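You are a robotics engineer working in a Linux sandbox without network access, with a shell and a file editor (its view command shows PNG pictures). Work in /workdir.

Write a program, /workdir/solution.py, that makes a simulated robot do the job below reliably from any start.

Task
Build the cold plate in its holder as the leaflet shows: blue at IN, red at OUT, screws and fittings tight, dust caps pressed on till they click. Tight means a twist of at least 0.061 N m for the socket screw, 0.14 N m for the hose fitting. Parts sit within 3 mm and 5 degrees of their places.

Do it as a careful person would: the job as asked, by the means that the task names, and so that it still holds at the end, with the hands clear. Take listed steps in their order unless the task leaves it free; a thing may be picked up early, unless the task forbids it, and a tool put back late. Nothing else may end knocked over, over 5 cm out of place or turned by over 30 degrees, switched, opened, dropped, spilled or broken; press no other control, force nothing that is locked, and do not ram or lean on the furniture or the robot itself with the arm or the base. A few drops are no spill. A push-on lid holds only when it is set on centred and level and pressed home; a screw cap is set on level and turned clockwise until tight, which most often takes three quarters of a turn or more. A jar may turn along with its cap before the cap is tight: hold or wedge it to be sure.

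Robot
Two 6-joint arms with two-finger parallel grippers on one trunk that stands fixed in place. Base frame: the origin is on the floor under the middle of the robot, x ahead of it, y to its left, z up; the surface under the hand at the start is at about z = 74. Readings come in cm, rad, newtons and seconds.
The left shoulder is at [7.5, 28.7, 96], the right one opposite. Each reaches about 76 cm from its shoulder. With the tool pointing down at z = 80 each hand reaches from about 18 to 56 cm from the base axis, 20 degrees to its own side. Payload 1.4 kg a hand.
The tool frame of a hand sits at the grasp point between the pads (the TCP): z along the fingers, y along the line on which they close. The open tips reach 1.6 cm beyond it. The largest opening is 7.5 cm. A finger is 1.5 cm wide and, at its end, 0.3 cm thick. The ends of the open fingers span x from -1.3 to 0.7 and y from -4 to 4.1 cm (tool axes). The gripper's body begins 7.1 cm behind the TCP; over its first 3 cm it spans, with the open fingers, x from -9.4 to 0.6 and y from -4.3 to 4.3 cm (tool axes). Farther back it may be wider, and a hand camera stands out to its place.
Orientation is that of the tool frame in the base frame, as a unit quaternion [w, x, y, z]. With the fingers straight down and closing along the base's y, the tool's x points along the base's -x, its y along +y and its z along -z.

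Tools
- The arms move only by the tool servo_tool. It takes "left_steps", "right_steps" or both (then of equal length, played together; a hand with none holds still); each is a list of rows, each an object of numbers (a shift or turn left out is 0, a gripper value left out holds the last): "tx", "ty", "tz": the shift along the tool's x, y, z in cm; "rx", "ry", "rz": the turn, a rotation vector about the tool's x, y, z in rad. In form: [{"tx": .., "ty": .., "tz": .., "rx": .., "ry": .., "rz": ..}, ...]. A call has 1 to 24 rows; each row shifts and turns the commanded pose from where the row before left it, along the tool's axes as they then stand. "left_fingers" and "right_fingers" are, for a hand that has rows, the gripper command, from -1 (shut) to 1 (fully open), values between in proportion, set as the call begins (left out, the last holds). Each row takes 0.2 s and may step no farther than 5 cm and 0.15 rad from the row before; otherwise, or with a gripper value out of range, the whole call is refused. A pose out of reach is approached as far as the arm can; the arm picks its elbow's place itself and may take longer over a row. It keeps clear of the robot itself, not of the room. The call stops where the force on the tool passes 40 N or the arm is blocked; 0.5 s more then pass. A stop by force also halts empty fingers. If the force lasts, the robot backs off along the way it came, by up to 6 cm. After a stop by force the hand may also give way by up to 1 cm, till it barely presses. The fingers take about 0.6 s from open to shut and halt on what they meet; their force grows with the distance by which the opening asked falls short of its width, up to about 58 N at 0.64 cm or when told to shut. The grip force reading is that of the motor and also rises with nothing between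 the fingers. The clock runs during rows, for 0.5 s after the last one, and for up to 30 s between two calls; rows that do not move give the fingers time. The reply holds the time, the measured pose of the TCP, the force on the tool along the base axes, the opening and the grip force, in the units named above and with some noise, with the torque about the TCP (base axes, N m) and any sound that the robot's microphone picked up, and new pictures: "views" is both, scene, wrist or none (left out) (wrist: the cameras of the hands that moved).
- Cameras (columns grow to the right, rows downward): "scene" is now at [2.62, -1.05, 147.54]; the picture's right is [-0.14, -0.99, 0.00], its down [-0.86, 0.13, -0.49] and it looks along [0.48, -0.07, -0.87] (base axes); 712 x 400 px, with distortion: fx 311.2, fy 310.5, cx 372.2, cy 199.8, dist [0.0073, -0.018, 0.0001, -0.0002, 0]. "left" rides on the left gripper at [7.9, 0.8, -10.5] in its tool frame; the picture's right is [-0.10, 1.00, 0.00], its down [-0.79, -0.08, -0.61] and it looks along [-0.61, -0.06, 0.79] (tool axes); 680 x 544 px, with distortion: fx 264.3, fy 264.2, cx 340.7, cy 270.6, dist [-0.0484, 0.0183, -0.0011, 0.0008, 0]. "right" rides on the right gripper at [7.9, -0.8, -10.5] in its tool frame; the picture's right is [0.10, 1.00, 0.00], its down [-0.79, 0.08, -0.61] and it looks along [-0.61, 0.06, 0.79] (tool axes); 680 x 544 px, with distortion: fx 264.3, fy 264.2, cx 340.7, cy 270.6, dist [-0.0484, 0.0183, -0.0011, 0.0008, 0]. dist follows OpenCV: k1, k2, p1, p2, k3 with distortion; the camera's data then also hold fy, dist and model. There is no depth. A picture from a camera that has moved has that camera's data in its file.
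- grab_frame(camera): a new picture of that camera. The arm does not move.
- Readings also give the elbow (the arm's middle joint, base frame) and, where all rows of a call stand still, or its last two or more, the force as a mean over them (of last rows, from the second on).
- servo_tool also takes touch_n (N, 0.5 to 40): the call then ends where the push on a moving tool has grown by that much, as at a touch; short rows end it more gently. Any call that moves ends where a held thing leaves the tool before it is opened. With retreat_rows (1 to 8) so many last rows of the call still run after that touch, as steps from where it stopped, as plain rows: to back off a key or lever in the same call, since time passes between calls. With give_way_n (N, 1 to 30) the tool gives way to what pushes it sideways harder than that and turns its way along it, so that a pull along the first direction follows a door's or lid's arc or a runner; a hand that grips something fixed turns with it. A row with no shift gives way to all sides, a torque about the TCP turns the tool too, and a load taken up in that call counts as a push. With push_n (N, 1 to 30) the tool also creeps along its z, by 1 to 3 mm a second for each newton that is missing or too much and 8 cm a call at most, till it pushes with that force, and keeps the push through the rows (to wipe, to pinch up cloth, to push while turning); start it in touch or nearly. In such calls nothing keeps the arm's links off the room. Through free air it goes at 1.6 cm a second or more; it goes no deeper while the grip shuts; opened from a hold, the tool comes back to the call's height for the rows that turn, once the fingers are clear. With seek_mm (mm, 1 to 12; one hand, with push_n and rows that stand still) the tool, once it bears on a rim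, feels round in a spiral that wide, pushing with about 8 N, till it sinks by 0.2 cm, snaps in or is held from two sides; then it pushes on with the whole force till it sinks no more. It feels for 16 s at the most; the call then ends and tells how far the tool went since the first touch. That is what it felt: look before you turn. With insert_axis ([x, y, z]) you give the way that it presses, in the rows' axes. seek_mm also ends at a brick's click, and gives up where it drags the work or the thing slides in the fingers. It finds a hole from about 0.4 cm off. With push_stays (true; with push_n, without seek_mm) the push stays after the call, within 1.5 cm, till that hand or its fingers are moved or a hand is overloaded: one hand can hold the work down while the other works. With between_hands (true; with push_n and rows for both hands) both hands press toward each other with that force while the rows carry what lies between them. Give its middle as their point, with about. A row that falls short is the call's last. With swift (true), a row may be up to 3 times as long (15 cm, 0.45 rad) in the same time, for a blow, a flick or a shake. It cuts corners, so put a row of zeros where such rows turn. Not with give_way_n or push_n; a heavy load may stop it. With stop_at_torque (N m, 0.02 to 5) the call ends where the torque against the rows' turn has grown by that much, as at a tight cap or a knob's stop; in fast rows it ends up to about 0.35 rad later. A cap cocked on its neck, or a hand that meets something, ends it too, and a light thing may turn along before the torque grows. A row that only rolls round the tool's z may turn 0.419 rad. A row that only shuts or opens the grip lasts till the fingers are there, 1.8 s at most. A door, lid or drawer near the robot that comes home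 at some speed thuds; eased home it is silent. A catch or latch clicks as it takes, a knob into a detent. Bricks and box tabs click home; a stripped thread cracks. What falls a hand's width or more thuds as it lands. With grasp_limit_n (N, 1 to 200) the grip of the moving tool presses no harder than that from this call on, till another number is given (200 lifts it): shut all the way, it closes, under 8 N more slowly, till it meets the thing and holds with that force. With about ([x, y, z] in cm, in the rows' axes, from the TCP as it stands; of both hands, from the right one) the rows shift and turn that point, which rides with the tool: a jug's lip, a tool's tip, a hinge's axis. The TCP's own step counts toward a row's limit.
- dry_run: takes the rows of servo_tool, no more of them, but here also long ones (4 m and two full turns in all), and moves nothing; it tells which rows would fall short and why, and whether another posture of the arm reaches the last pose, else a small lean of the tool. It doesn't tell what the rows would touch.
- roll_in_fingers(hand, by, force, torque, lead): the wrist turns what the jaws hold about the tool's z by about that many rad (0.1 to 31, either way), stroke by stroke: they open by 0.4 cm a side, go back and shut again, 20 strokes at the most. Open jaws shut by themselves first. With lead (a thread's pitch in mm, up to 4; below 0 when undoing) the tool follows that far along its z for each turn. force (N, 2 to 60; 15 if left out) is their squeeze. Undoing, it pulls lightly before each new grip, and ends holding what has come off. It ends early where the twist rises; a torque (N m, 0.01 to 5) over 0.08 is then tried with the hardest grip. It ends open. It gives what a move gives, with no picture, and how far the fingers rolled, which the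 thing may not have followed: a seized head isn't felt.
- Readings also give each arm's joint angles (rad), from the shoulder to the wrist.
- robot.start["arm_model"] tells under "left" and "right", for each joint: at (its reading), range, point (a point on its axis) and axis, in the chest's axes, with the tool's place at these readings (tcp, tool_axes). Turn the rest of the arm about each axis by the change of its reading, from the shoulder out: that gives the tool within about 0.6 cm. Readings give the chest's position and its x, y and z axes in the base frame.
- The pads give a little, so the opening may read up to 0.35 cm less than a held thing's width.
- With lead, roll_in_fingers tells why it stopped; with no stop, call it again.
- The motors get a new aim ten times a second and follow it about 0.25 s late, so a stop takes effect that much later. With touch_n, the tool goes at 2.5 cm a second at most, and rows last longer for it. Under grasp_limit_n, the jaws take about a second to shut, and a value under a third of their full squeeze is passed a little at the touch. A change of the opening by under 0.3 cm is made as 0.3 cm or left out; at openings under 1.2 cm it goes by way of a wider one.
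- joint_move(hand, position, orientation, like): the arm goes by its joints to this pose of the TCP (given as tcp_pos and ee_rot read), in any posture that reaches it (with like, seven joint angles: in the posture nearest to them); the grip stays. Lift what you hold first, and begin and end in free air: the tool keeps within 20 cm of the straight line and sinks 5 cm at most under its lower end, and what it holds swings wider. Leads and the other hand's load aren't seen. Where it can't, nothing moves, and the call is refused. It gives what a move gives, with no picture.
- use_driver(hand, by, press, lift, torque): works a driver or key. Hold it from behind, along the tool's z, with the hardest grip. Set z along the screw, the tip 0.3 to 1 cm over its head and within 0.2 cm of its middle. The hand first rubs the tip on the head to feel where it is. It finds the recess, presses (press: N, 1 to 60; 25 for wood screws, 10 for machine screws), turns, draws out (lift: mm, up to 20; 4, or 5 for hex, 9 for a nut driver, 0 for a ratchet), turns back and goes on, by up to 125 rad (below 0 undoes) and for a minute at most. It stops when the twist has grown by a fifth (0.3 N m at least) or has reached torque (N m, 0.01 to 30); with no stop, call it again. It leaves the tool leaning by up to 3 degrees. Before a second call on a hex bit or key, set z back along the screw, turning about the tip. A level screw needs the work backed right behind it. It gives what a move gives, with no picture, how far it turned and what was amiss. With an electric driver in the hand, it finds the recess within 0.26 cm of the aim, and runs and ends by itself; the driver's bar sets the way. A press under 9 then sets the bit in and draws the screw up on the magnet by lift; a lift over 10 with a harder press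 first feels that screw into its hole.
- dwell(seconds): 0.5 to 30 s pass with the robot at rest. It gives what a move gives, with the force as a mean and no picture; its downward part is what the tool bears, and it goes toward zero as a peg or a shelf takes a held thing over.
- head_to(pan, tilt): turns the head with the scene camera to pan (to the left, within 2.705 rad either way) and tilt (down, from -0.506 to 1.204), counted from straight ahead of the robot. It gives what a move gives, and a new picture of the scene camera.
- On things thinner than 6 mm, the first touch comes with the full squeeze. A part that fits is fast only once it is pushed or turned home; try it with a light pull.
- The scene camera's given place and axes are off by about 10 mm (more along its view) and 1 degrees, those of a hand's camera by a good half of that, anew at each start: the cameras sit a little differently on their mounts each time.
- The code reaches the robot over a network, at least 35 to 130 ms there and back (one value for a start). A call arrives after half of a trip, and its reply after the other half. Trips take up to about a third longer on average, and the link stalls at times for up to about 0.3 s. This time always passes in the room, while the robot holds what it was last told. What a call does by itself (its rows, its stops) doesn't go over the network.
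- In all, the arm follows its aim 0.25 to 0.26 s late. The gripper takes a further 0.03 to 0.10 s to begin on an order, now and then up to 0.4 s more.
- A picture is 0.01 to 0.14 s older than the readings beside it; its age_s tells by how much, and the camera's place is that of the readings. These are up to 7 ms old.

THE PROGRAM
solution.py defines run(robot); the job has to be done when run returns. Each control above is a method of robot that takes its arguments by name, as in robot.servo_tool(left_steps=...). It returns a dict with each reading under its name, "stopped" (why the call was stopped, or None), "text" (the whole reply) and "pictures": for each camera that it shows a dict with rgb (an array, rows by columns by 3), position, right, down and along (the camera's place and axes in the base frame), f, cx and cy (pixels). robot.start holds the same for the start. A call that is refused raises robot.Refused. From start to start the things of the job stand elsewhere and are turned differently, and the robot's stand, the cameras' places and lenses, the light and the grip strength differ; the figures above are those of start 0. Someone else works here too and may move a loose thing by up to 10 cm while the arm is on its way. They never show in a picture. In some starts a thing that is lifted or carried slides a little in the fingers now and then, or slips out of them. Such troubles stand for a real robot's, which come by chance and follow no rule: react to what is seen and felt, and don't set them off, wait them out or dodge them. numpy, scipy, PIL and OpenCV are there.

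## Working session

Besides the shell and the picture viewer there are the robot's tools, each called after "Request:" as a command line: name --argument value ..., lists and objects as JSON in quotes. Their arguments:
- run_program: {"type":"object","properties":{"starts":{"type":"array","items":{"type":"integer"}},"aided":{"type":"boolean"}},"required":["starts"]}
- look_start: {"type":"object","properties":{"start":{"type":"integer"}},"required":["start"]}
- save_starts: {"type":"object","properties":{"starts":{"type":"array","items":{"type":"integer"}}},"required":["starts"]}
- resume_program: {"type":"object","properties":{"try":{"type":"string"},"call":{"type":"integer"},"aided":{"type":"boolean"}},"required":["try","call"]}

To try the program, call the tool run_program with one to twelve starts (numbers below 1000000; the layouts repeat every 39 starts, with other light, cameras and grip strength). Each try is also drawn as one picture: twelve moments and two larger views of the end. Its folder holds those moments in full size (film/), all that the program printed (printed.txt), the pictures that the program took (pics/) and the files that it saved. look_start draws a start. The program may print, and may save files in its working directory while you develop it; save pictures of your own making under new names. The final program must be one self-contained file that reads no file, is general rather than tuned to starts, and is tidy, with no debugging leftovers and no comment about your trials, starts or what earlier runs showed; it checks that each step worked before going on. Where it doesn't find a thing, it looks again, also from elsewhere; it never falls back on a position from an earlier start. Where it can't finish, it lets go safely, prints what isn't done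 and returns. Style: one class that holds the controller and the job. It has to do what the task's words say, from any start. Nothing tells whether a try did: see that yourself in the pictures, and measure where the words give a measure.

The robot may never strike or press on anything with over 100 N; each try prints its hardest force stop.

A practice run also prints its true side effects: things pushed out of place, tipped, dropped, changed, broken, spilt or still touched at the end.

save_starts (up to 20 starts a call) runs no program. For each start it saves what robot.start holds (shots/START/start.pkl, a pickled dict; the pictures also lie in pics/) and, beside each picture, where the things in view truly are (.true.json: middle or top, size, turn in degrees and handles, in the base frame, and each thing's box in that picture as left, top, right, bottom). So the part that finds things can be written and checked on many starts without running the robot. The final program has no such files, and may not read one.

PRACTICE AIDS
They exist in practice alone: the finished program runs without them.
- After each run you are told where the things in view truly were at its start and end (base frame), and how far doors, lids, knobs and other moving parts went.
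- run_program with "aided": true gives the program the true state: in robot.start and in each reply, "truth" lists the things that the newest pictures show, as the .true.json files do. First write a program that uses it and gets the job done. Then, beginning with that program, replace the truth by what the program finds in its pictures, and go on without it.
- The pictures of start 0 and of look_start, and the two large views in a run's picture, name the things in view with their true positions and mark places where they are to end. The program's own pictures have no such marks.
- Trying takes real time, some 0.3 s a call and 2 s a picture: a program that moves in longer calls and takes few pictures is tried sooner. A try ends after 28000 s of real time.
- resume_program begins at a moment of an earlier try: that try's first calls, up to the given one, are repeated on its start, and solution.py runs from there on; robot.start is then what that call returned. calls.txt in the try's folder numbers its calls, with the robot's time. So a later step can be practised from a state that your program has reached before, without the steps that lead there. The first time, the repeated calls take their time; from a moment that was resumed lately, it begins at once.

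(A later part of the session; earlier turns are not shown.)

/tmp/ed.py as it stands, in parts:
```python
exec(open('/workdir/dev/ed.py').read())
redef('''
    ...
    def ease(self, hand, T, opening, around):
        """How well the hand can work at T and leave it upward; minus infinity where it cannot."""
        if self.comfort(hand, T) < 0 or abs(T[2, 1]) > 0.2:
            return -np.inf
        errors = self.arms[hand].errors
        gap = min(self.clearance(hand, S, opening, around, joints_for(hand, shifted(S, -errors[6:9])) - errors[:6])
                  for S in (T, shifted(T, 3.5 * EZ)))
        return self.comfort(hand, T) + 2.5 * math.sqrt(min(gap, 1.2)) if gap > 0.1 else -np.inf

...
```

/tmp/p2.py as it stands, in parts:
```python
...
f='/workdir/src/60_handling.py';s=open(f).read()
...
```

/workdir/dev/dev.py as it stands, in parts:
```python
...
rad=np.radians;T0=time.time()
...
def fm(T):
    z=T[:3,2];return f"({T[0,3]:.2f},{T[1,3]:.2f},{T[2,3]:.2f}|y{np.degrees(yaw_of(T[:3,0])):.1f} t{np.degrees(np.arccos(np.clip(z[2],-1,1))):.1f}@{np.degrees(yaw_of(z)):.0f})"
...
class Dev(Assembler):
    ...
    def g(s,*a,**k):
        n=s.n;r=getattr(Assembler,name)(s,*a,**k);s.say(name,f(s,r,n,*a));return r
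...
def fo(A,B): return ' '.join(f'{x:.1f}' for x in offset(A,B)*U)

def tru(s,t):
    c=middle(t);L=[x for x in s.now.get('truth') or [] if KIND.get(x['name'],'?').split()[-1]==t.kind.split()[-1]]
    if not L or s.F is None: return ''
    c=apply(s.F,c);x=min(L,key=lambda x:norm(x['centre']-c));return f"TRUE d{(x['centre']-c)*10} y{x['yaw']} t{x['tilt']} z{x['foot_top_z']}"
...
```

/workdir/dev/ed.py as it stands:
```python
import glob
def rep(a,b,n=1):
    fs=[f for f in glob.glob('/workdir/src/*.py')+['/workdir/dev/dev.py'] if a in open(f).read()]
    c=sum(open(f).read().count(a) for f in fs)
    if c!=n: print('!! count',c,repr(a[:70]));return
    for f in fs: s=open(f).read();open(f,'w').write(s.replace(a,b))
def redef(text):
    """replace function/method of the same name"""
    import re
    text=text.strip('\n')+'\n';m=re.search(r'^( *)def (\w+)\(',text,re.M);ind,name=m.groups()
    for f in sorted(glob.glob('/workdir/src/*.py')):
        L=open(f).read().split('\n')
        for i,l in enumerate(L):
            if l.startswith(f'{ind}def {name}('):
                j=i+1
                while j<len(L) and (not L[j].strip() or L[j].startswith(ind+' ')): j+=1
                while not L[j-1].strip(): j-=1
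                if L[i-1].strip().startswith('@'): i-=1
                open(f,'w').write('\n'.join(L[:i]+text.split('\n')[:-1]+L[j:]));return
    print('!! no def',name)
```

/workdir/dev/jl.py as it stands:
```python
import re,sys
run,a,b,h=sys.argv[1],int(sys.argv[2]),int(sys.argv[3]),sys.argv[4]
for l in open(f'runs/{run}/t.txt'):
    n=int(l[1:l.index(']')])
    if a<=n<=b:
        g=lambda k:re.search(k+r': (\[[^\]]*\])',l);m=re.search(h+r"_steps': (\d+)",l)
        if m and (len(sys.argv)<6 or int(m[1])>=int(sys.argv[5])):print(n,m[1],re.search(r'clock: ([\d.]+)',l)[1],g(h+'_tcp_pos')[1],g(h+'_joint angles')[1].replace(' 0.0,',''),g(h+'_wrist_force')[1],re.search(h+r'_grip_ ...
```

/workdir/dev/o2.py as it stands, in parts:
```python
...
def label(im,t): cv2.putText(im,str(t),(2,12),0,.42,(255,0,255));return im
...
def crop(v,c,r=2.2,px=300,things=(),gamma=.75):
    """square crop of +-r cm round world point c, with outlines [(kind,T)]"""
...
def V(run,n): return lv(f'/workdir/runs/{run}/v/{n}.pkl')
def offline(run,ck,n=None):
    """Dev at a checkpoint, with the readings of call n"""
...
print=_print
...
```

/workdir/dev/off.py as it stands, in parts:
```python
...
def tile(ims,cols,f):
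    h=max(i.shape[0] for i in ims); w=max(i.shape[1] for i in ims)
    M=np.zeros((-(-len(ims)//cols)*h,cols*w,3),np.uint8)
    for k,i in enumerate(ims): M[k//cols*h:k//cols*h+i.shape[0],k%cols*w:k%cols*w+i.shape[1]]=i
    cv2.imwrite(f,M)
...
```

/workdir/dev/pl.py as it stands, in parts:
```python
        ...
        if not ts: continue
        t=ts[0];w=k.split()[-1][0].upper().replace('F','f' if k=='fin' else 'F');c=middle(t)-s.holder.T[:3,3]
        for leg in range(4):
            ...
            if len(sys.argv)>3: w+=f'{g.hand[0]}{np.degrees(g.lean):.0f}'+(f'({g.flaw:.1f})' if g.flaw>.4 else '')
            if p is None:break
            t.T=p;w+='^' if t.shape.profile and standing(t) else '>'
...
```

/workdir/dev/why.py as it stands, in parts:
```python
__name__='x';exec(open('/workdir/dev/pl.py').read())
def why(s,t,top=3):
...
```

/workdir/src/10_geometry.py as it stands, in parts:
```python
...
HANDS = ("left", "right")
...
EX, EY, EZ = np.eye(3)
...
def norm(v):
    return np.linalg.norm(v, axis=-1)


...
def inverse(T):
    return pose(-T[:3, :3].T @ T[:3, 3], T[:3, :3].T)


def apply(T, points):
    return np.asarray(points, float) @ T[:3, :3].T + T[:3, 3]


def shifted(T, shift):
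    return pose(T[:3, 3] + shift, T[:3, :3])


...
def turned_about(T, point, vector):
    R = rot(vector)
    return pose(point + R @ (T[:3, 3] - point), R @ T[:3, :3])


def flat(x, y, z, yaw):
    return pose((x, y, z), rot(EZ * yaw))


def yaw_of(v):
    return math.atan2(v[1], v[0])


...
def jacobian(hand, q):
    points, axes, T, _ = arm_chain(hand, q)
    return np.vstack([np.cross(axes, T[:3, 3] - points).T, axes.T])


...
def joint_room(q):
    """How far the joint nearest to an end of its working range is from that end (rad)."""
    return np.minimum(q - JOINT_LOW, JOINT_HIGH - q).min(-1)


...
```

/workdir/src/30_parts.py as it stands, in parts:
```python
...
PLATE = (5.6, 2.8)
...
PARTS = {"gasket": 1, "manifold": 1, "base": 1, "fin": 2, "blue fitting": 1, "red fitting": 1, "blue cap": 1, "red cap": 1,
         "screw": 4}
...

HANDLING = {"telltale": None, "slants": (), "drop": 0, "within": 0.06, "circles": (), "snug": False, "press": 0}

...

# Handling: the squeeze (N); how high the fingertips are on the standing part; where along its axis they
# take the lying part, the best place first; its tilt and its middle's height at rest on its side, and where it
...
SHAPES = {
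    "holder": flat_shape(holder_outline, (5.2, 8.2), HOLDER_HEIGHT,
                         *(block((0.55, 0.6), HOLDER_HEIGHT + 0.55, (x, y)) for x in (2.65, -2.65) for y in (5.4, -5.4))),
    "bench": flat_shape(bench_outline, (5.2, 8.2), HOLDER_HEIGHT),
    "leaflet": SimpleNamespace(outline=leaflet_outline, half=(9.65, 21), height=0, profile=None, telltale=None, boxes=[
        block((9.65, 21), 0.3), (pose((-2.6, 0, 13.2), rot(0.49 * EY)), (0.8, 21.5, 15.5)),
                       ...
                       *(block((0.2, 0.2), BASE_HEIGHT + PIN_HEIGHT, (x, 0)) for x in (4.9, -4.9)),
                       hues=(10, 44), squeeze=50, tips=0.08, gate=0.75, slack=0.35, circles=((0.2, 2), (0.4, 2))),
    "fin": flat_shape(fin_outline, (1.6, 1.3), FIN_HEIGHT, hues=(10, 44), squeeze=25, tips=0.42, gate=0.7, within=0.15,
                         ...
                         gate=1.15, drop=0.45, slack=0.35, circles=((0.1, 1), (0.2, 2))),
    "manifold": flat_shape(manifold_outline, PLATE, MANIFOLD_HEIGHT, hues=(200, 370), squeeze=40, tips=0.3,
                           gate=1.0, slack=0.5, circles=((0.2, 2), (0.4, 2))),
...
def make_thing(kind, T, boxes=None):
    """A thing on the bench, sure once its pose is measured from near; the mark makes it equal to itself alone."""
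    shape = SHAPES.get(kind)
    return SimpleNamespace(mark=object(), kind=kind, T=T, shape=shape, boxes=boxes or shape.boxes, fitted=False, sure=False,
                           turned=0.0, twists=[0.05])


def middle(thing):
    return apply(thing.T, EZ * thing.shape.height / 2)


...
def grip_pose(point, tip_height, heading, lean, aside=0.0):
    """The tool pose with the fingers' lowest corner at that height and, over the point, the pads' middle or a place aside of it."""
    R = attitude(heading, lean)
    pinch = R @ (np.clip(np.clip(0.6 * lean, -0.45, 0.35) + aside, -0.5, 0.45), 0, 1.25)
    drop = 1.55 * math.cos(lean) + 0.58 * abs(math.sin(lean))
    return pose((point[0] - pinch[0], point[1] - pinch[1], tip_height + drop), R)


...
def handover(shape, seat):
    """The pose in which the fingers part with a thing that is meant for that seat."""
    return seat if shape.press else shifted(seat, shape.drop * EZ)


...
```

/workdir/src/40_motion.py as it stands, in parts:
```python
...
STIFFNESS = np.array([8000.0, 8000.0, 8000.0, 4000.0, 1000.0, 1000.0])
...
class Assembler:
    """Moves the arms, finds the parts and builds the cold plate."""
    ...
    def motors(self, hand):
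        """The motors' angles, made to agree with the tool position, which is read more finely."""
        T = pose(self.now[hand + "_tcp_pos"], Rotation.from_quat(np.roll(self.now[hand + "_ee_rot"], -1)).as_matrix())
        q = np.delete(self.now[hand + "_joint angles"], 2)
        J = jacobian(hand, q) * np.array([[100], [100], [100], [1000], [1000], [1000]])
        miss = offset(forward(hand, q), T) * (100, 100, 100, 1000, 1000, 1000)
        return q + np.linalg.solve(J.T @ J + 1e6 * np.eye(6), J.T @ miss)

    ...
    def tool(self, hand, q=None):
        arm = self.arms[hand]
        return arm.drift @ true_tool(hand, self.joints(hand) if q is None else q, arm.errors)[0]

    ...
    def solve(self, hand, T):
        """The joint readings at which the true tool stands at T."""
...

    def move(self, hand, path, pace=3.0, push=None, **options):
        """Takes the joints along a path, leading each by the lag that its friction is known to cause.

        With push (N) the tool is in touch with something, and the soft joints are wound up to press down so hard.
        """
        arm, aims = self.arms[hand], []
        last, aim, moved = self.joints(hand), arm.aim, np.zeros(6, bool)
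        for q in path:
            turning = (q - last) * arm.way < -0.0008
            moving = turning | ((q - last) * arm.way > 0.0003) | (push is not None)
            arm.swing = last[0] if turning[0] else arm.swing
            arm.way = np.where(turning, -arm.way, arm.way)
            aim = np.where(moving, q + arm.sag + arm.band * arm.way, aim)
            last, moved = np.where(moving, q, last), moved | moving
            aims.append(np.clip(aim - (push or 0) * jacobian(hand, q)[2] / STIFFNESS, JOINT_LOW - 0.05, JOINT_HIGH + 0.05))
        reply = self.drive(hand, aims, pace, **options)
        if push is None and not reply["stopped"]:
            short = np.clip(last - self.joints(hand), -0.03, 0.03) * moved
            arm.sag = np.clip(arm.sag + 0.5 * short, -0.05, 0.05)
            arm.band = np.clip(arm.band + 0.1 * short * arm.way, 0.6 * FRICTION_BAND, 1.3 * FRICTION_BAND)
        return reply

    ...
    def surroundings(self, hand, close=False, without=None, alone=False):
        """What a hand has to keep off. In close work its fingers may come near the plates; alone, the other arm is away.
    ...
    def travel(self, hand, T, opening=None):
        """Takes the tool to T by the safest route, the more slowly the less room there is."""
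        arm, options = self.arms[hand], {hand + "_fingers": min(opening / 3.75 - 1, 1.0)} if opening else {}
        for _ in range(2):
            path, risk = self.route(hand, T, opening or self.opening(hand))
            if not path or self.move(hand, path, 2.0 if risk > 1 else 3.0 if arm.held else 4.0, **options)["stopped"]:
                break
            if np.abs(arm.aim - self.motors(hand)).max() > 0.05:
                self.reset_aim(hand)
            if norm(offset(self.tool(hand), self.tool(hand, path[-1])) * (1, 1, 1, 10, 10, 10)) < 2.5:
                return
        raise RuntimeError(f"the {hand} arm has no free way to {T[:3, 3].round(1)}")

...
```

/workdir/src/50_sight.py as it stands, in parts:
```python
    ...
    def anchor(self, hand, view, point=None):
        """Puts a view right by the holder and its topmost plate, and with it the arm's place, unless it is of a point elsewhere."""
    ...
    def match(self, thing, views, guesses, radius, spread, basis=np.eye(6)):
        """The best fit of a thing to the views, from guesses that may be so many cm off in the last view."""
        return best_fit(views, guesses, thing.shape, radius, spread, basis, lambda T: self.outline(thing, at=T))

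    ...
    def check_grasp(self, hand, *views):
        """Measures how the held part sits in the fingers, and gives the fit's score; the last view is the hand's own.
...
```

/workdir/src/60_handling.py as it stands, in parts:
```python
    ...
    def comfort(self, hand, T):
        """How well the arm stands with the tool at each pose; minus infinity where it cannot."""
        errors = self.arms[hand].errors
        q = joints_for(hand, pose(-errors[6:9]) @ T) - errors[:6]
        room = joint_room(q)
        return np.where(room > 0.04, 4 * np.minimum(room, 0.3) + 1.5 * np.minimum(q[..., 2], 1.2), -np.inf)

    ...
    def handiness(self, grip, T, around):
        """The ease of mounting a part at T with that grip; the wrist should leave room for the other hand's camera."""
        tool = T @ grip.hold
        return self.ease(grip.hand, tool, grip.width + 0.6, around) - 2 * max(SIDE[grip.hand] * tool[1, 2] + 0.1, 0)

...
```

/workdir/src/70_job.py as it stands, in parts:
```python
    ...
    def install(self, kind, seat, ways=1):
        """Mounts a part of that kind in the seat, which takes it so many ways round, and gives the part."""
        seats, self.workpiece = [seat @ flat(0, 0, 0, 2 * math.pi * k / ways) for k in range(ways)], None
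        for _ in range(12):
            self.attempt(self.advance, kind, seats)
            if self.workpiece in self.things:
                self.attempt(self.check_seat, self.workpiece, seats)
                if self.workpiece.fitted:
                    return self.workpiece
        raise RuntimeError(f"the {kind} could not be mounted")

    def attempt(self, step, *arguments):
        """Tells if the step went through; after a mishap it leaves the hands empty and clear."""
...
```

```bash
cd /workdir; python dev/sm.py 048 900
```

```text
82/4 1561c 6990s:??? sv111['fin'] B f sv211 f G M> M S S> S S [580 screw does not go into its seat] S X606-t608 S S>-t717 S>-t736 S> S T19 [904 fingers have missed screw] T19 [918 fingers have missed screw] T19 T23 T23 T23 X1147 F> F T23 F> F T21 STOP1363 [1363 left arm has no free way to [54.2 6.1 82.8] T21 C> C snap C> C snap DONE
83/5 498c 1252s:???? sv126['screw'] B [142 left arm has no free way to [57.4 5.1 79.9] B> B> B> B> B> B> B> B> B> [359 left arm has no free way to [59.8 45.8 77.] B [463 base does not line up with its seat] B> [497 because base could not be mounted. Not don] FAIL
84/6 1789c 6510s: sv109 B f [175 fingers do not get round fin] f [211 fingers do not get round fin] f [243 fingers do not get round fin] f [279 fingers do not get round fin] f>? sv322 f f G [540 gasket does not go into its seat] G M> M S S>-t702 S>-t712 S>-t724 S>-t734 S>-t744 S>-t752 S>-t761 S> S S S> S T23 T23 T23 T23 F T23 F>-t1316 F>-t1331 F>-t1346 F-t1352 F> F T23 C> C [1544 blue cap does not line up with its seat] C [1651 blue cap does not go into its seat] C snap C> C snap DONE
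93/15 1603c 7503s:??? sv120['screw'] f> B f f G M S>-t358 S> S S> S S> S? sv586 SNONE F> S>-t619 S> S T23 T23 T23 T21 F T22 F T23 C [1243 blue cap does not go into its seat] C snap C [1392 red cap does not line up with its seat] C [1500 red cap does not line up with its seat] C [1603 red cap does not line up with its seat] CRASH1603 TimeoutError
95/17 1430c 7125s: sv115 B f f G M S S S S T23 T23 T23 T21 X810 X815 [817 screw does not come tight] T21 F T23 F> F T23 C [1186 blue cap does not go into its seat] C [1284 blue cap does not go into its seat] C snap C> C STOP1406 snap DONE
97/19 714c 2525s:?? sv129 C> B f f> f G M S> S> S S> S [556 screw does not line up with its seat] S [657 screw does not go into its seat] S [708 right arm has no free way to [ 22. -45. 10] [710 right arm has no free way to [ 22. -45. 10] [710 right arm has no free way to [ 22. -45. 10] [710 right arm has no free way to [ 22. -45. 10] [710 right arm has no free way to [ 22. -45. 10] [710 right arm has no free way to [ 22. -45. 10] [710 right arm has no free way to [ 22. -45. 10] [710 right arm has no free way to [ 22. -45. 10] [710 right arm has no free way to [ 22. -45. 10] [710 right arm has no free way to [ 22. -45. 10] [710 right arm has no free way to [ 22. -45. 10] [710 right arm has no free way to [ 22. -45. 10] [710 right arm has no free way to [ 22. -45. 10] [710 right arm has no free way to [ 22. -45. 10] [710 right arm has no free way to [ 22. -45. 10] [710 right arm has no free way to [ 22. -4
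104/26 714c 2345s:? sv120 B X135 [135 base has slipped out of fingers] B f [213 fingers do not get round fin] f [243 fingers do not get round fin] f> [272 fingers do not get round fin] fNONE f fNONE G> f> f G X454 [454 gasket has slipped out of fingers]? sv468 G [486 fingers do not get round gasket] G-t498 G-t506 GNONE C> GNONE S> GNONE S> GNONE S> GNONE S> GNONE S>-t658 GNONE S> GNONE S> [713 because gasket could not be mounted. Not d] FAIL
114/36 1688c 6467s:?? sv120 f> B [238 base does not line up with its seat] B [341 base does not line up with its seat] B [451 base does not line up with its seat] B f f G M> M S S S>-t835 STOP836 [836 right arm has no free way to [50.4 -9.1 81] STOP839 [839 right arm has no free way to [51.4 -9.3 80] STOP842 [842 right arm has no free way to [51.4 -9.3 80] S>-t855 S> S S T16 X1065 X1072 X1077 X1086 [1088 screw does not come tight] T16 T23 T18 T18 F> F T20 F> F T18 C> C snap C> C snap DONE
119/2 1135c 4630s: sv114 C> [114 left arm has no free way to [59.4 10.7 79.] C> [120 left arm has no free way to [59.4 10.4 79.] C> [126 left arm has no free way to [59.4 10.4 79.] C> [132 left arm has no free way to [59.4 10.4 79.] C> B f f G M S S S-t497 S S> S T23 T23 T23 T23 F T23 F T23 C [1005 right arm has no free way to [50. -4.1 79.] C [1010 right arm has no free way to [50.2 -4. 79.] C [1016 right arm has no free way to [50.1 -4. 79.] C> C snap C snap DONE
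127/10 1385c 6386s:??? sv114['base'] sv136 f> F> B f f G M S> S [488 screw does not line up with its seat] S S-t543 S-t551 S-t566 S S>-t611 S> S S T17 T23 T20 T19 F T19 F> F T19 C> C snap C STOP1365 snap DONE
145/28 1305c 6318s: sv110 B f f STOP233 G M S>-t336 S> S> S S> S S> S S>-t591 S> S T17 T23 T19 X872 T21 F> F-t1006 F T22 F> F X1159 [1159 red fitting has slipped out of fingers] F>-t1180 F>-t1197 F T18 [1259 fingers have missed red fitting] T18 [1280 fingers have missed red fitting] T18 [1294 fingers have missed red fitting] T18 [1302 fingers have missed red fitting] [1304 because step '_fa' keeps failing. Not done] FAIL
154/37 1437c 5432s:?? sv123 B f f G M> M S>-t356? sv368 S> S> S S S S T16 T23 T19 T20 X831 X849 X857 [859 screw does not come tight] T20 F>-t892 F> F [1001 blue fitting does not line up with its sea] X1003 thud [1003 blue fitting has slipped out of fingers] F-t1012? sv1020['blue fitting'] sv1037['blue fitting'] sv1055['blue fitting'] sv1071['blue fitting'] [1071 blue fitting is not to be found] sv1089['blue fitting'] sv1107['blue fitting'] sv1123['blue fitting'] [1123 blue fitting is not to be found] sv1141['blue fitting'] sv1159['blue fitting'] sv1175['blue fitting'] [1175 blue fitting is not to be found] sv1193['blue fitting'] sv1211['blue fitting'] sv1227['blue fitting'] [1227 blue fitting is not to be found] sv1245['blue fitting'] sv1263['blue fitting'] sv1279['blue fitting'] [1279 blue fitting is not to be found] sv1297['blue fitting'] sv1315['blue fitting'] sv1331['blue fitting'] [1331 blue fitting i
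```

```bash
cd /workdir; cat dev/ol.sh; bash dev/ol.sh 048_start83 126 500 'settle|lower|find|witness|inspect' 170 | head -50
```

```text
awk -F'[][]' -v a=$2 -v b=$3 '$2>=a && $2<=b' /workdir/runs/$1/o.txt | grep -vE "${4:-XXXX}" | sed 's/TRUE //; s/  */ /g' | cut -c1-${5:-135}
[126] survey 8 views; missing ['screw']
[126] plan base (56.43,23.04,73.89|y75.8 t0.7@-140) left way2 lean50 m4.47 f0.0 
[137] take True w5.58
[140] RESET left 1 [ 5 14 -71 6 -37 1] [ 0 -6 -25 5 4 -2] -5.6 6.4 -12.2 2.2 1.5 0.5
[142] RESET left 1 [ 4 11 -30 -3 -53 4] [ 0 -2 -9 -4 -15 0] -6.6 5.8 -16.5 1.9 1.8 0.4
[142] PRINT Mishap: the left arm has no free way to [57.4 5.1 79.9]
[146] RESET left 1 [ 2 -3 -3 -12 51 4] [-1 -9 -7 -4 15 0] 0.1 -0.5 -0.8 -0.2 -0.1 0.0
[158] plan base (56.12,23.21,73.77|y64.4 t1.6@-165) left way0 lean30 m5.66 f0.0 VIA (57.92,43.23,74.00|y-14.7 t0.0@0)
[168] take True w5.58
[179] plan base (57.40,43.32,74.06|y-14.1 t0.7@-58) left way0 lean30 m7.04 f0.0 VIA (57.92,43.23,74.00|y-14.7 t0.0@0)
[189] take True w5.58
[201] plan base (57.69,43.36,74.16|y-14.5 t0.8@-86) left way0 lean48 m5.73 f0.0 VIA (60.42,45.73,74.00|y-14.7 t0.0@0)
[212] take True w5.58
[224] plan base (60.10,45.81,74.04|y165.3 t0.8@-46) left way5 lean39 m6.93 f0.0 VIA (60.42,45.73,74.00|y-179.9 t0.0@0)
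[235] take True w5.58
[247] plan base (60.07,45.90,74.13|y-179.7 t1.1@-65) left way5 lean36 m5.80 f0.0 VIA (60.42,45.73,74.00|y-179.9 t0.0@0)
[257] take True w5.58
[268] plan base (59.86,45.67,74.10|y0.3 t0.8@-62) left way0 lean48 m4.39 f0.0 VIA (60.42,45.73,74.00|y-14.7 t0.0@0)
[278] take True w5.58
[280] RESET left 1 [ -3 -16 -4 -57 -28 -2] [ 0 -27 -6 -25 -11 2] -1.1 0.1 -1.3 0.1 0.3 0.1
[292] plan base (60.22,45.89,74.05|y165.6 t0.8@-64) left way5 lean48 m3.11 f0.0 VIA (60.42,40.73,74.00|y-119.8 t0.0@0)
[305] take True w5.58
[317] plan base (60.45,40.58,74.17|y59.1 t1.1@-46) left way0 lean48 m6.83 f0.0 VIA (55.42,45.73,74.00|y-44.8 t0.0@0)
[331] take True w5.58
[344] plan base (55.20,46.07,74.13|y135.8 t1.8@-97) left way5 lean42 m6.90 f0.0 VIA (60.42,45.73,74.00|y-179.9 t0.0@0)
[356] take True w5.58
[358] RESET left 1 [ 4 -9 -12 -54 -3 6] [ 0 -20 -17 -21 -7 1] -1.1 -0.2 -0.9 -0.1 0.3 0.1
[359] PRINT Mishap: the left arm has no free way to [59.8 45.8 77.6]
[371] plan base (54.97,46.10,74.19|y135.8 t0.1@-15) left way5 lean50 m4.74 f0.0 
[381] take True w5.58
[386] grasp 0.84 2 -0.1 0.2 0.1 0.1 -0.8 0.5 (57.04,4.61,75.39|y89.9 t0.9@-38) d[0.76 0.17 5.39] y90.0 t1 z[75.3, 77.2]
[390] RESET left 1 [ 4 -29 18 -47 -32 4] [ 0 -41 1 -35 -38 0] -1.1 1.1 -4.5 0.4 0.2 -0.1
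[397] RESET left 1 [ 7 -6 -5 -22 -38 4] [ 3 -13 -13 -9 -38 0] -0.3 0.4 -0.9 0.1 0.1 0.0
[400] grasp 0.86 2 0.1 0.1 -0.4 -0.3 1.9 0.1 (57.39,4.68,75.05|y90.6 t3.0@-87) d[ 0.26 -0.35 5.72] y91.0 t3 z[74.8, 77.1]
[404] RESET left 1 [ 7 12 -28 1 -38 -1] [ 2 0 -19 3 -36 -3] 0.1 0.2 0.3 0.1 -0.1 -0.0
[413] grasp 0.81 2 0.2 0.2 -0.5 -0.1 2.5 0.1 (57.39,4.49,75.05|y90.4 t2.9@-88) d[ 0.35 -0.42 5.75] y90.0 t3 z[74.8, 77.1]
[417] RESET left 1 [ 9 -16 -9 3 -53 9] [ 2 -23 -11 9 -50 2] -0.1 0.8 -1.9 0.3 0.0 0.1
[426] grasp 0.8 2 0.0 0.2 -0.2 0.3 0.0 -0.3 (56.88,4.10,75.27|y89.9 t1.5@-12) d[0.32 0.25 5.5 ] y90.0 t1 z[75.2, 77.2]
[433] RESET left 1 [ 5 -17 -13 -28 -43 0] [ 0 -25 -18 -18 -44 -5] -0.5 0.9 -1.5 0.3 0.2 0.3
[439] grasp 0.76 2 0.2 0.1 -0.2 -0.3 2.1 0.2 (57.39,4.60,75.07|y90.6 t3.3@-87) d[-0.75 -0.56 5.53] y90.0 t3 z[74.8, 77.2]
[451] grasp 0.8 2 -0.6 -0.4 0.0 0.4 -0.1 -0.7 (57.01,4.23,75.27|y90.1 t1.3@-1) d[-0.02 -0.03 5.5 ] y90.0 t1 z[75.2, 77.1]
[452] RESET left 1 [ 2 8 -50 0 -23 -5] [ -1 -8 -36 0 -29 -8] -0.5 0.4 -0.6 0.1 0.2 0.3
[456] RESET left 1 [ 5 30 -42 -6 5 -14] [ 0 12 -36 0 1 -13] -0.4 -0.3 -0.0 -0.1 0.3 0.1
[463] PRINT Mishap: the base does not line up with its seat
[477] plan base (54.80,46.23,74.14|y136.2 t0.9@-77) left way5 lean28 m4.69 f0.0 VIA (57.92,45.73,74.00|y-179.9 t0.0@0)
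[488] take True w5.58
[497] PRINT Stopped because the base could not be mounted. Not done: base, fins, gasket, manifold, screws, fittings, dust caps.
[498] END ['base', 'fins', 'gasket', 'manifold', 'screws', 'fittings', 'dust caps']
```

```bash
cd /workdir; grep -n "JOINT_LOW\b.*=\|JOINT_HIGH\b.*=\|REACH =" src/*.py; grep -n "def joint_room" -A4 src/10_geometry.py; cat > /tmp/t4.py <<'E'
exec(open('/workdir/dev/o2.py').read())
for run in ('048_start83','048_start114'):
  ck=sorted(int(f.split('_')[-1][:-4]) for f in glob.glob(f'runs/{run}/ck_*'))[0]
  s=offline(run,ck);H=s.holder.T;print(fm(H))
  for h in HANDS:
    print(h,s.arms[h].errors[:9].round(3))
    for hd in (90,-90):
      for lean in (-.7,-.5,-.3,0,.3,.5,.7,.8,.9):
        T=grip_pose(H[:3,3],74.88,yaw_of(H[:3,0])+rad(hd),lean)
        if s.comfort(h,T)>0 or joint_room(s.solve(h,T))>-.25: print(' ',hd,lean,s.solve(h,T),s.solve(h,shifted(T,3.5*EZ))[2].round(2),s.comfort(h,T).round(1))
E
python /tmp/t4.py; python dev/jl.py 048_start83 137 143 left
```

```text
src/10_geometry.py:12:JOINT_LOW = np.array([-1.6, -0.9, 0.42, -1.40, 0.18, -1.92])
src/10_geometry.py:13:JOINT_HIGH = np.array([1.6, 1.9, 2.85, 1.40, 2.96, 1.92])
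src/10_geometry.py:16:TABLE, REACH = 74.0, 66.0
139:def joint_room(q):
140-    """How far the joint nearest to an end of its working range is from that end (rad)."""
141-    return np.minimum(q - JOINT_LOW, JOINT_HIGH - q).min(-1)
142-
143-
(57.42,4.23,74.00|y0.1 t0.0@0)
left [-0.    0.01 -0.   -0.02  0.01 -0.02 -1.9   0.63 -0.02]
  90 -0.7 [0.23 1.51 0.45 1.02 0.88 1.87] 0.46 0.9
  90 -0.5 [0.27 1.58 0.2  1.24 1.07 1.89] 0.19 -inf
  -90 0.8 [ 0.31  1.53  0.23  1.09  0.8  -1.12] 0.21 -inf
  -90 0.9 [ 0.29  1.4   0.54  0.88  0.7  -1.12] 0.48 1.3
right [-0.   -0.   -0.01  0.04 -0.03  0.03 -0.48  0.85 -0.16]
  90 0.8 [ 0.44  1.54  0.21  0.93  0.87 -1.01] 0.19 -inf
  90 0.9 [ 0.42  1.39  0.56  0.67  0.78 -0.98] 0.51 1.0
  -90 -0.7 [0.36 1.46 0.55 0.8  0.93 1.99] 0.56 -inf
  -90 -0.5 [0.4  1.59 0.18 1.12 1.12 1.98] 0.17 -inf
(57.02,11.78,74.00|y1.1 t0.0@0)
left [-0.    0.01 -0.    0.01 -0.02 -0.   -1.83 -2.11  0.01]
  90 -0.7 [0.06 1.38 0.71 0.99 0.88 1.64] 0.72 2.1
  90 -0.5 [0.1  1.33 0.7  1.04 1.09 1.68] 0.68 2.0
  90 -0.3 [0.15 1.33 0.62 1.13 1.29 1.73] 0.55 1.6
  90 0 [0.24 1.5  0.2  1.43 1.58 1.81] 0.17 -inf
  -90 0.3 [ 0.3   1.5   0.18  1.36  1.3  -1.25] 0.14 -inf
  -90 0.5 [ 0.24  1.35  0.5   1.15  1.1  -1.3 ] 0.24 0.9
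  -90 0.7 [ 0.18  1.27  0.71  1.    0.9  -1.34] 0.64 2.1
  -90 0.8 [ 0.15  1.27  0.76  0.96  0.79 -1.36] 0.71 2.3
  -90 0.9 [ 0.12  1.27  0.79  0.92  0.69 -1.38] 0.76 2.4
right [ 0.   -0.01  0.   -0.04 -0.   -0.03 -1.94 -2.   -0.46]
137 5 334.5 [56.25, 21.43, 76.41] [0.353, 1.159, 0.99, 0.963, 2.403, 1.45] [0.9, -0.1, -5.0] 5.58
138 24 340.7 [52.7, 11.47, 89.03] [0.309, 1.021, 0.66, 1.262, 1.272, -0.344] [-7.8, 2.5, -5.5] 5.58
139 13 343.9 [58.39, 4.81, 78.54] [0.293, 1.377, 0.473, 1.007, 0.784, -1.121] [4.4, -1.4, -4.3] 5.58
141 4 346.3 [58.23, 4.62, 78.74] [0.293, 1.391, 0.44, 1.035, 0.771, -1.122] [0.5, -0.2, -2.0] 5.58
143 3 348.5 [56.17, 6.24, 77.59] [0.286, 1.314, 0.614, 1.028, 0.806, -1.134] [4.5, -1.3, -4.9] 5.58
```

```bash
cd /workdir; cat > /tmp/ed1.py <<'E'
exec(open('/workdir/dev/ed.py').read())
rep('JOINT_LOW = np.array([-1.6, -0.9, 0.42,','JOINT_LOW = np.array([-1.6, -0.9, 0.50,')
rep('''    def move(self, hand, path''','''    def droop(self, hand, q):
        """How far the soft joints give under the weight of the held part."""
        held = self.arms[hand].held
        return (held.shape.weight if held else 0) * jacobian(hand, q)[2] / STIFFNESS

    def move(self, hand, path''')
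rep('q + arm.sag + arm.band * arm.way, aim)','q + arm.sag + self.droop(hand, q) + arm.band * arm.way, aim)')
rep('if np.abs(arm.aim - self.motors(hand)).max() > 0.05:','if np.abs(arm.aim - self.droop(hand, arm.aim) - self.motors(hand)).max() > 0.05:')
rep('HANDLING = {"telltale": None, "slants": (),','HANDLING = {"telltale": None, "slants": (), "weight": 0,')
rep('hues=(10, 44), squeeze=50,','hues=(10, 44), weight=4, squeeze=50,')
rep('hues=(200, 370), squeeze=40,','hues=(200, 370), weight=1, squeeze=40,')
rep('# Handling: the squeeze (N);','# Handling: the weight and the squeeze (N);')
rep('return self.comfort(hand, T) + 2.5 * math.sqrt(min(gap, 1.2)) if gap > 0.1 else -np.inf','return self.comfort(hand, T) + 2.5 * math.sqrt(min(gap, 1.2)) - 10 * abs(T[2, 1]) if gap > 0.1 else -np.inf')
rep('''        """Mounts a part of that kind in the seat, which takes it so many ways round, and gives the part."""
        seats, self.workpiece = [seat @ flat(0, 0, 0, 2 * math.pi * k / ways) for k in range(ways)], None
        for _ in range(12):
            self.attempt(self.advance, kind, seats)
''','''        """Mounts a part of that kind in the seat, which takes it so many ways round, and gives the part.

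        Where the reach is short, a plate may be set down canted on one of its long edges.
        """
        seats, self.workpiece = [seat @ flat(0, 0, 0, 2 * math.pi * k / ways) for k in range(ways)], None
        canted = [turned_about(T, apply(T, side * PLATE[1] * EY), -0.08 * side * T[:3, 0])
                  for T in seats for side in (1, -1) if SHAPES[kind].half == PLATE]
        for _ in range(12):
            self.attempt(self.advance, kind, seats + canted)
''')
E
python /tmp/ed1.py; python - <<'E'
s=open('/workdir/dev/pl.py').read()
s=s.replace("        t=ts[0];","        if SHAPES[k].half==PLATE: goals=goals+[turned_about(T,apply(T,e*PLATE[1]*EY),-.08*e*T[:3,0]) for T in goals for e in(1,-1)]\n        t=ts[0];")
s=s.replace("            if p is None:break","            if p is None and len(sys.argv)>3 and t.shape.half==PLATE:\n                G=max(goals,key=lambda G:s.handiness(g,handover(t.shape,G),s.surroundings(g.hand,True,t,True)));w+='/'*int(G[2,2]<.999)+f'e{s.solve(g.hand,G@g.hold)[2]:.2f}'\n            if p is None:break")
open('/workdir/dev/pl.py','w').write(s)
E
export OMP_NUM_THREADS=1 OPENBLAS_NUM_THREADS=1; (timeout 400 python dev/pl.py '[5,36,33]' 0 1 > /tmp/p0.txt 2>&1 & timeout 400 python dev/pl.py '[22,10,24]' 1 1; wait); cat /tmp/p0.txt;  bash dev/ol.sh 048_start93 1285 1400 'find|inspect' 170 | head -50
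```

```text
22 [58.  3.] Bl45/e0.82fr53fl39Gl48/e0.86Ml48/e0.86Sr-21Sl-21Sr33>r-21Sr-21Fr10(0.6)>r-24Fl50Cr33>r-21Cr22>r-21 25s
10 [54.  3.] Bl48e1.19fl30fl42Gl48e1.19Ml45e1.15Sr-21Sl13>l-21Sr-21Sr7>l-21F!!(1,2)Fr-27(0.6)>r-24Cr36Cr16(0.6)>r-21 31s
24 [54. -2.] Bl45e1.02fl42fr33Gr50e1.21Ml48e1.07Sr10>r-21Sr-21Sr19Sr-21Fr5>r-24Fr33Cr42Cr13(0.6)>l-21 23s
5 [58.  3.] Bl45/e0.82fr45fl39Gl45/e0.82Ml-30/e0.79Sr-21Sl36Sr5>r-21Sr-24>r-21Fl45Fr-24Cr36>r-21Cr42>r-21 23s
36 [58. 13.] Bl45e0.73fl30fl45Gl28/e0.82Ml2/e0.66Sl-21Sl-18Sl30Sr16>l-21Fl42Fr42>l-24Cl42Cl50(0.9)>l-21 19s
33 [54. -7.] Br42e1.18fr39fr28Gr42e1.18Ml7>r48e1.23Sr5>r-21Sr-21Sr39Sr42Fr28>r-24Fr48Cr33Cr28(0.6)>r-21 22s
[1286] grasp 0.54 2 -0.4 0.0 -0.5 -0.0 -1.3 -0.0 (47.80,1.07,78.87|y-105.2 t1.1@-71) d[-0.57 -0.32 0.26] y60.0 t3 z[78.9, 81.0]
[1286] misfit 0.04 0.47 -0.0 -0.2 4.7 1.0 0.4 -0.0 d[-0.57 -0.32 0.26] y60.0 t3 z[78.9, 81.0]
[1292] TEXT ['heard: snap'] ['heard']
[1293] press 5 True
[1296] CHECKPOINT blue cap
[1296] plan red cap (57.01,-20.82,74.79|y124.7 t89.4@125) right way7 lean36 m6.67 f0.0 
[1303] settle True 3 calls 0.8 0.1 -1.4 0.0 -0.2 -0.1
[1305] settle True 1 calls -0.6 0.7 1.7 0.1 -0.0 -0.1
[1306] lower 0.03 1 calls
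[1309] take True w1.4
[1313] witness True (41.10,3.36,87.96|y-150.4 t139.9@29)
[1315] grasp 0.81 2 0.0 0.0 -0.4 0.0 -1.1 0.0 (47.89,-3.67,81.45|y105.0 t0.9@111) d[-0.43 0.73 0.49] y-73.0 t1 z[81.4, 83.5]
[1316] RESET right 1 [-11 22 -46 22 -12 -13] [-10 11 -42 25 -4 -11] 0.0 0.0 0.3 -0.0 0.0 -0.0
[1317] settle True 2 calls 0.4 -0.4 -0.0 -0.3 0.1 0.0
[1319] grasp 0.72 2 -0.3 -0.0 -0.2 -0.0 -0.6 -0.0 (47.85,-3.74,80.33|y105.0 t0.9@89) d[-1.03 0.38 0.67] y-73.0 t0 z[80.3, 82.4]
[1322] lower 0.01 3 calls
[1324] grasp 0.78 2 10.3 0.2 -1.9 0.2 23.4 -0.0 (47.74,-3.28,79.84|y105.0 t22.6@-74) d[-0.96 -0.29 -8.67] y-73.0 t0 z[78.9, 81.0]
[1324] misfit 0.25 1.41 -0.5 4.3 14.4 21.7 6.1 0.2 d[-0.96 -0.29 -8.67] y-73.0 t0 z[78.9, 81.0]
[1327] grasp 0.74 2 -0.8 0.0 0.1 -0.0 4.6 -0.0 (47.81,-3.62,80.84|y105.0 t4.8@-78) d[-0.79 -0.85 -8.41] y-73.0 t3 z[80.0, 82.1]
[1333] settle True 6 calls -0.4 0.4 -0.7 0.1 0.0 0.1
[1335] grasp 0.81 2 -3.8 0.0 -1.5 -0.1 -11.3 -0.0 (47.87,-3.98,80.31|y105.0 t11.2@105) d[-1.72 1.07 -6.94] y-73.0 t4 z[79.5, 81.7]
[1344] settle True 9 calls 0.1 -0.2 -2.9 -0.7 -0.0 0.2
[1346] grasp 0.74 2 -1.5 0.0 -1.3 -0.0 -1.7 -0.0 (47.92,-4.06,80.07|y105.0 t2.3@101) d[-2.7 3.34 -6.68] y-57.0 t1 z[79.4, 81.4]
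[1356] settle True 10 calls 0.8 -0.6 1.9 0.3 -0.1 -0.1
[1358] grasp 0.72 2 5.6 0.0 2.7 -0.0 11.4 -0.0 (47.75,-3.32,80.71|y104.8 t11.6@-76) d[-1.53 0.33 -7.92] y-58.0 t2 z[79.9, 82.0]
[1368] settle False 10 calls -0.2 1.1 2.9 0.3 -0.1 0.3
[1370] grasp 0.5 2 -0.1 -0.0 0.1 -0.0 -0.7 -0.0 (47.66,-3.29,80.67|y105.3 t0.3@118) d[-1.15 -1.98 -7.7 ] y-59.0 t14 z[79.7, 82.1]
[1379] RESET right 0 [-15 23 10 18 46 -1] [-16 7 5 22 36 -4] 0.0 0.0 0.0 0.0 0.0 0.0
[1380] settle False 10 calls -0.4 0.8 -3.4 0.1 0.1 -0.1
[1382] grasp 0.74 2 -6.4 0.0 -3.5 -0.0 -9.1 -0.0 (47.93,-4.05,80.11|y105.0 t9.0@104) d[-2.51 3.12 -7.03] y-60.0 t11 z[79.2, 81.5]
[1389] RESET right 1 [ 16 -11 0 10 -43 0] [ 10 -20 -7 18 -43 -4] 1.1 0.5 0.6 0.1 -0.4 0.0
[1392] settle True 10 calls 0.3 -0.5 -1.1 -0.1 0.0 -0.1
[1392] PRINT Mishap: the red cap does not line up with its seat
[1397] settle True 1 calls -0.7 0.9 1.9 0.3 0.3 0.3
[1400] lower 0.14 3 calls
```

```bash
cd /workdir; cat > dev/gs.py <<'E'
import re,glob,sys,numpy as np
for f in sorted(sum((glob.glob(f'/workdir/runs/{r}_*/o.txt') for r in sys.argv[1:]),[])):
    kind=None;out=[];bad=False
    L=open(f).read().split('\n')
    for i,l in enumerate(L):
        m=re.match(r'\[\d+\] plan (.*?) \(',l)
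        if m:kind=m[1].split()[-1];k=0;bad=False
        m=re.match(r'\[(\d+)\] grasp (\S+) (\d) (\S+) (\S+) (\S+) (\S+) (\S+) (\S+) .*?d\[(.*?)\]',l)
        if m:
            ch=np.array(m.groups()[3:9],float);d=np.array(m[10].split(),float);d[2]-=5.3*(kind=='base');e=np.linalg.norm(d)
            big=np.linalg.norm(ch[:3])>2.5 or np.linalg.norm(ch[3:])>6
            if (big or e>2.5) and not bad: out.append(f"{m[1]}{kind[:3]}#{k}{'M' if 'misfit' in L[i+1] else ''} s{m[2]} {np.linalg.norm(ch[:3]):.0f}/{np.linalg.norm(ch[3:]):.0f}d"+(f" BAD{e:.0f}" if e>2.5 else '')+('*1v' if m[3]=='1' else ''))
            bad=bad or e>2.5;k+=1
    print(f.split('/')[-2][:3]+f.split('/')[-2][9:],'; '.join(out))
E
python dev/gs.py 045 048
```

```text
045103 485scr#0 s0.72 6/5d; 528scr#0 s0.7 3/0d
045106 125bas#0 s0.87 3/0d; 449scr#2M s0.68 5/2d BAD5; 497scr#0 s0.72 4/9d
045107 780scr#0 s0.62 3/2d; 826scr#2M s0.74 5/3d BAD3
045115 
045120 696scr#0 s0.81 3/3d; 1052fit#2M s0.29 0/0d BAD3
045131 223fin#0 s0.75 3/1d; 477scr#2 s0.71 2/14d; 550scr#0 s0.71 3/1d; 986fit#0 s0.74 4/2d BAD3; 1033fit#2M s0.74 3/1d
04578 228fin#0 s0.73 5/1d; 450man#0 s0.8 4/1d; 589scr#0 s0.69 4/1d
04580 321fin#3 s0.81 2/6d; 324fin#4 s0.69 1/0d BAD3; 564scr#3 s0.7 5/9d BAD5; 982fit#0 s0.79 6/2d; 1089fit#1 s0.84 5/12d
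04581 1240fit#0 s0.73 3/0d
04586 134bas#0 s0.89 5/1d; 173fin#0 s0.82 8/1d; 468scr#0 s0.61 1/1d BAD3; 513scr#0 s0.76 5/4d; 1064fit#0 s0.73 4/9d
04588 201fin#0 s0.73 3/1d; 272fin#14M s0.76 2/0d BAD3; 502fin#2M s0.7 3/7d; 622man#0 s0.84 4/2d; 688scr#4M s0.53 6/5d BAD6; 843scr#0 s0.64 5/3d
04589 300fin#2M s0.86 2/7d; 601man#0 s0.66 4/1d; 722scr#2M s0.55 5/13d BAD4
048104 407fin#0 s0.94 2/6d
048114 371bas#0 s0.79 4/1d; 771scr#0 s0.63 3/2d; 899scr#0 s0.66 3/2d; 949scr#0 s0.8 6/1d; 964scr#2 s0.92 3/5d; 976scr#3 s0.69 9/16d; 987scr#4 s0.78 4/8d
048119 267fin#1 s0.73 1/4d BAD3; 436scr#0 s0.76 4/3d; 476scr#0 s0.65 4/1d
048127 387man#0 s0.73 3/2d; 481scr#5 s0.52 3/2d; 661scr#0 s0.75 3/0d; 1362cap#3M s0.56 3/0d
048145 278gas#0 s0.74 5/1d; 411scr#0 s0.73 7/14d; 428scr#2 s0.81 6/15d; 569scr#0 s0.68 3/1d; 636scr#1 s0.65 1/1d BAD3
048154 141bas#0 s0.88 4/1d; 935fit#0 s0.53 15/20d; 940fit#1 s0.5 14/28d
04882 160fin#0 s0.92 4/0d; 248fin#2M s0.66 4/8d BAD4; 522scr#0 s0.65 12/24d BAD3
04883 
04884 625man#0 s0.82 8/3d; 1407fit#1 s0.7 5/4d; 1522cap#0 s0.77 3/1d; 1533cap#2M s0.72 10/23d BAD8; 1586cap#1 s0.46 1/8d
04893 528scr#0 s0.59 3/0d; 676scr#2M s0.61 1/1d BAD5; 1072fit#2M s0.71 3/2d; 1155cap#1 s0.42 8/24d BAD5; 1276cap#0 s0.83 4/1d; 1324cap#2M s0.78 10/23d BAD9; 1433cap#2M s0.74 7/12d BAD6; 1531cap#0 s0.63 6/8d; 1546cap#2 s0.74 6/3d BAD3
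04895 359scr#2M s0.65 7/15d BAD3; 528scr#0 s0.63 3/1d; 1067cap#0 s0.84 6/16d; 1076cap#1 s0.88 0/0d BAD3; 1222cap#0 s0.98 5/17d; 1236cap#2 s0.88 0/0d BAD3; 1338cap#3M s0.37 3/2d BAD3
04897 461scr#0 s0.74 3/4d; 538scr#2 s0.76 3/10d BAD3
```

```bash
cd /workdir; cat > dev/cg.py <<'E'
exec(open('/workdir/dev/o2.py').read())
def case(run,n,kind):
    """state and the two anchored views of the grasp check ending at call n"""
    ck=max(c for c in (int(f.split('_')[-1][:-4]) for f in glob.glob(f'/workdir/runs/{run}/ck_*')) if c<n)
    s=offline(run,ck,n);vs=[V(run,n-1),V(run,n)];h=vs[1].hand;v=vs[1]
    old={id(t):t for t in s.things};s.things=[t for t in s.things if t.fitted or t.kind not in PARTS]
    for k,T in v.things:
        if k in PARTS and not any(t.kind==k and norm(t.T[:3,3]-T[:3,3])<.5 for t in s.things): s.things.append(make_thing(k,T))
    t=min([t for t in s.things if kind in t.kind and not t.fitted],key=lambda t:norm(middle(t)-v.tool[:3,3]))
    a=s.arms[h];a.held=t;a.grasp=inverse(v.tool)@t.T
    for x in vs: s.anchor(x.hand,x)
    s.now['truth']=vs[0]['truth'] if isinstance(vs[0],dict) else (vs[0].truth or [])+(vs[1].truth or [])
    return s,h,t,vs
if __name__=='__main__':
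  ims=[]
  for run,n,k in eval(sys.argv[1]):
    run=f'048_start{run}' if run<1000 else f'0{run//1000}_start{run%1000}'
    s,h,t,vs=case(run,n,k);T0=t.T.copy();old=fit_pose;sc=[]
    def fit_pose(*a,**k):
        f=old(*a,**k);sc.append((round(f.score,2),f.count));return f
    Assembler.check_grasp(s,h,*vs);fit_pose=old;print(run,n,sc,fo(T0,t.T),tru(s,t))
    ims+=[label(crop(v,apply(T0,EZ*t.shape.height/2),2.2,250,[(t.kind,T)]),f'{run[9:]} {n}') for T in (T0,t.T) for v in vs]
  tile(ims,4,'/tmp/a.png')
E
python dev/cg.py "[(93,1324,'cap'),(93,1155,'cap'),(84,1533,'cap'),(95,1076,'cap')]"
```

```text
048_start93 1324 [(0.32, 24), (0.78, 48), (0.78, 38), (0.81, 21)] -0.9 4.5 9.4 22.6 6.1 0.1 TRUE d[-0.96 -0.29 -8.67] y-73.0 t0 z[78.9, 81.0]
048_start93 1155 [(0.2, 13), (0.42, 43), (0.42, 48), (0.47, 51)] 6.8 -3.9 2.4 -11.8 -20.7 0.1 TRUE d[-3.72  1.62 -1.95] y137.0 t1 z[80.2, 82.3]
048_start84 1533 [(0.4, 31), (0.72, 50), (0.44, 48), (0.44, 48)] -2.0 -3.4 9.6 -20.0 12.0 -0.3 TRUE d[ 0.52 -0.27 -8.38] y45.0 t1 z[79.0, 81.0]
048_start95 1076 [(0.88, 22)] -0.3 -0.3 0.0 0.2 -0.2 -0.0 TRUE d[-1.69 -1.39 -2.24] y-123.0 t16 z[80.1, 82.5]
```

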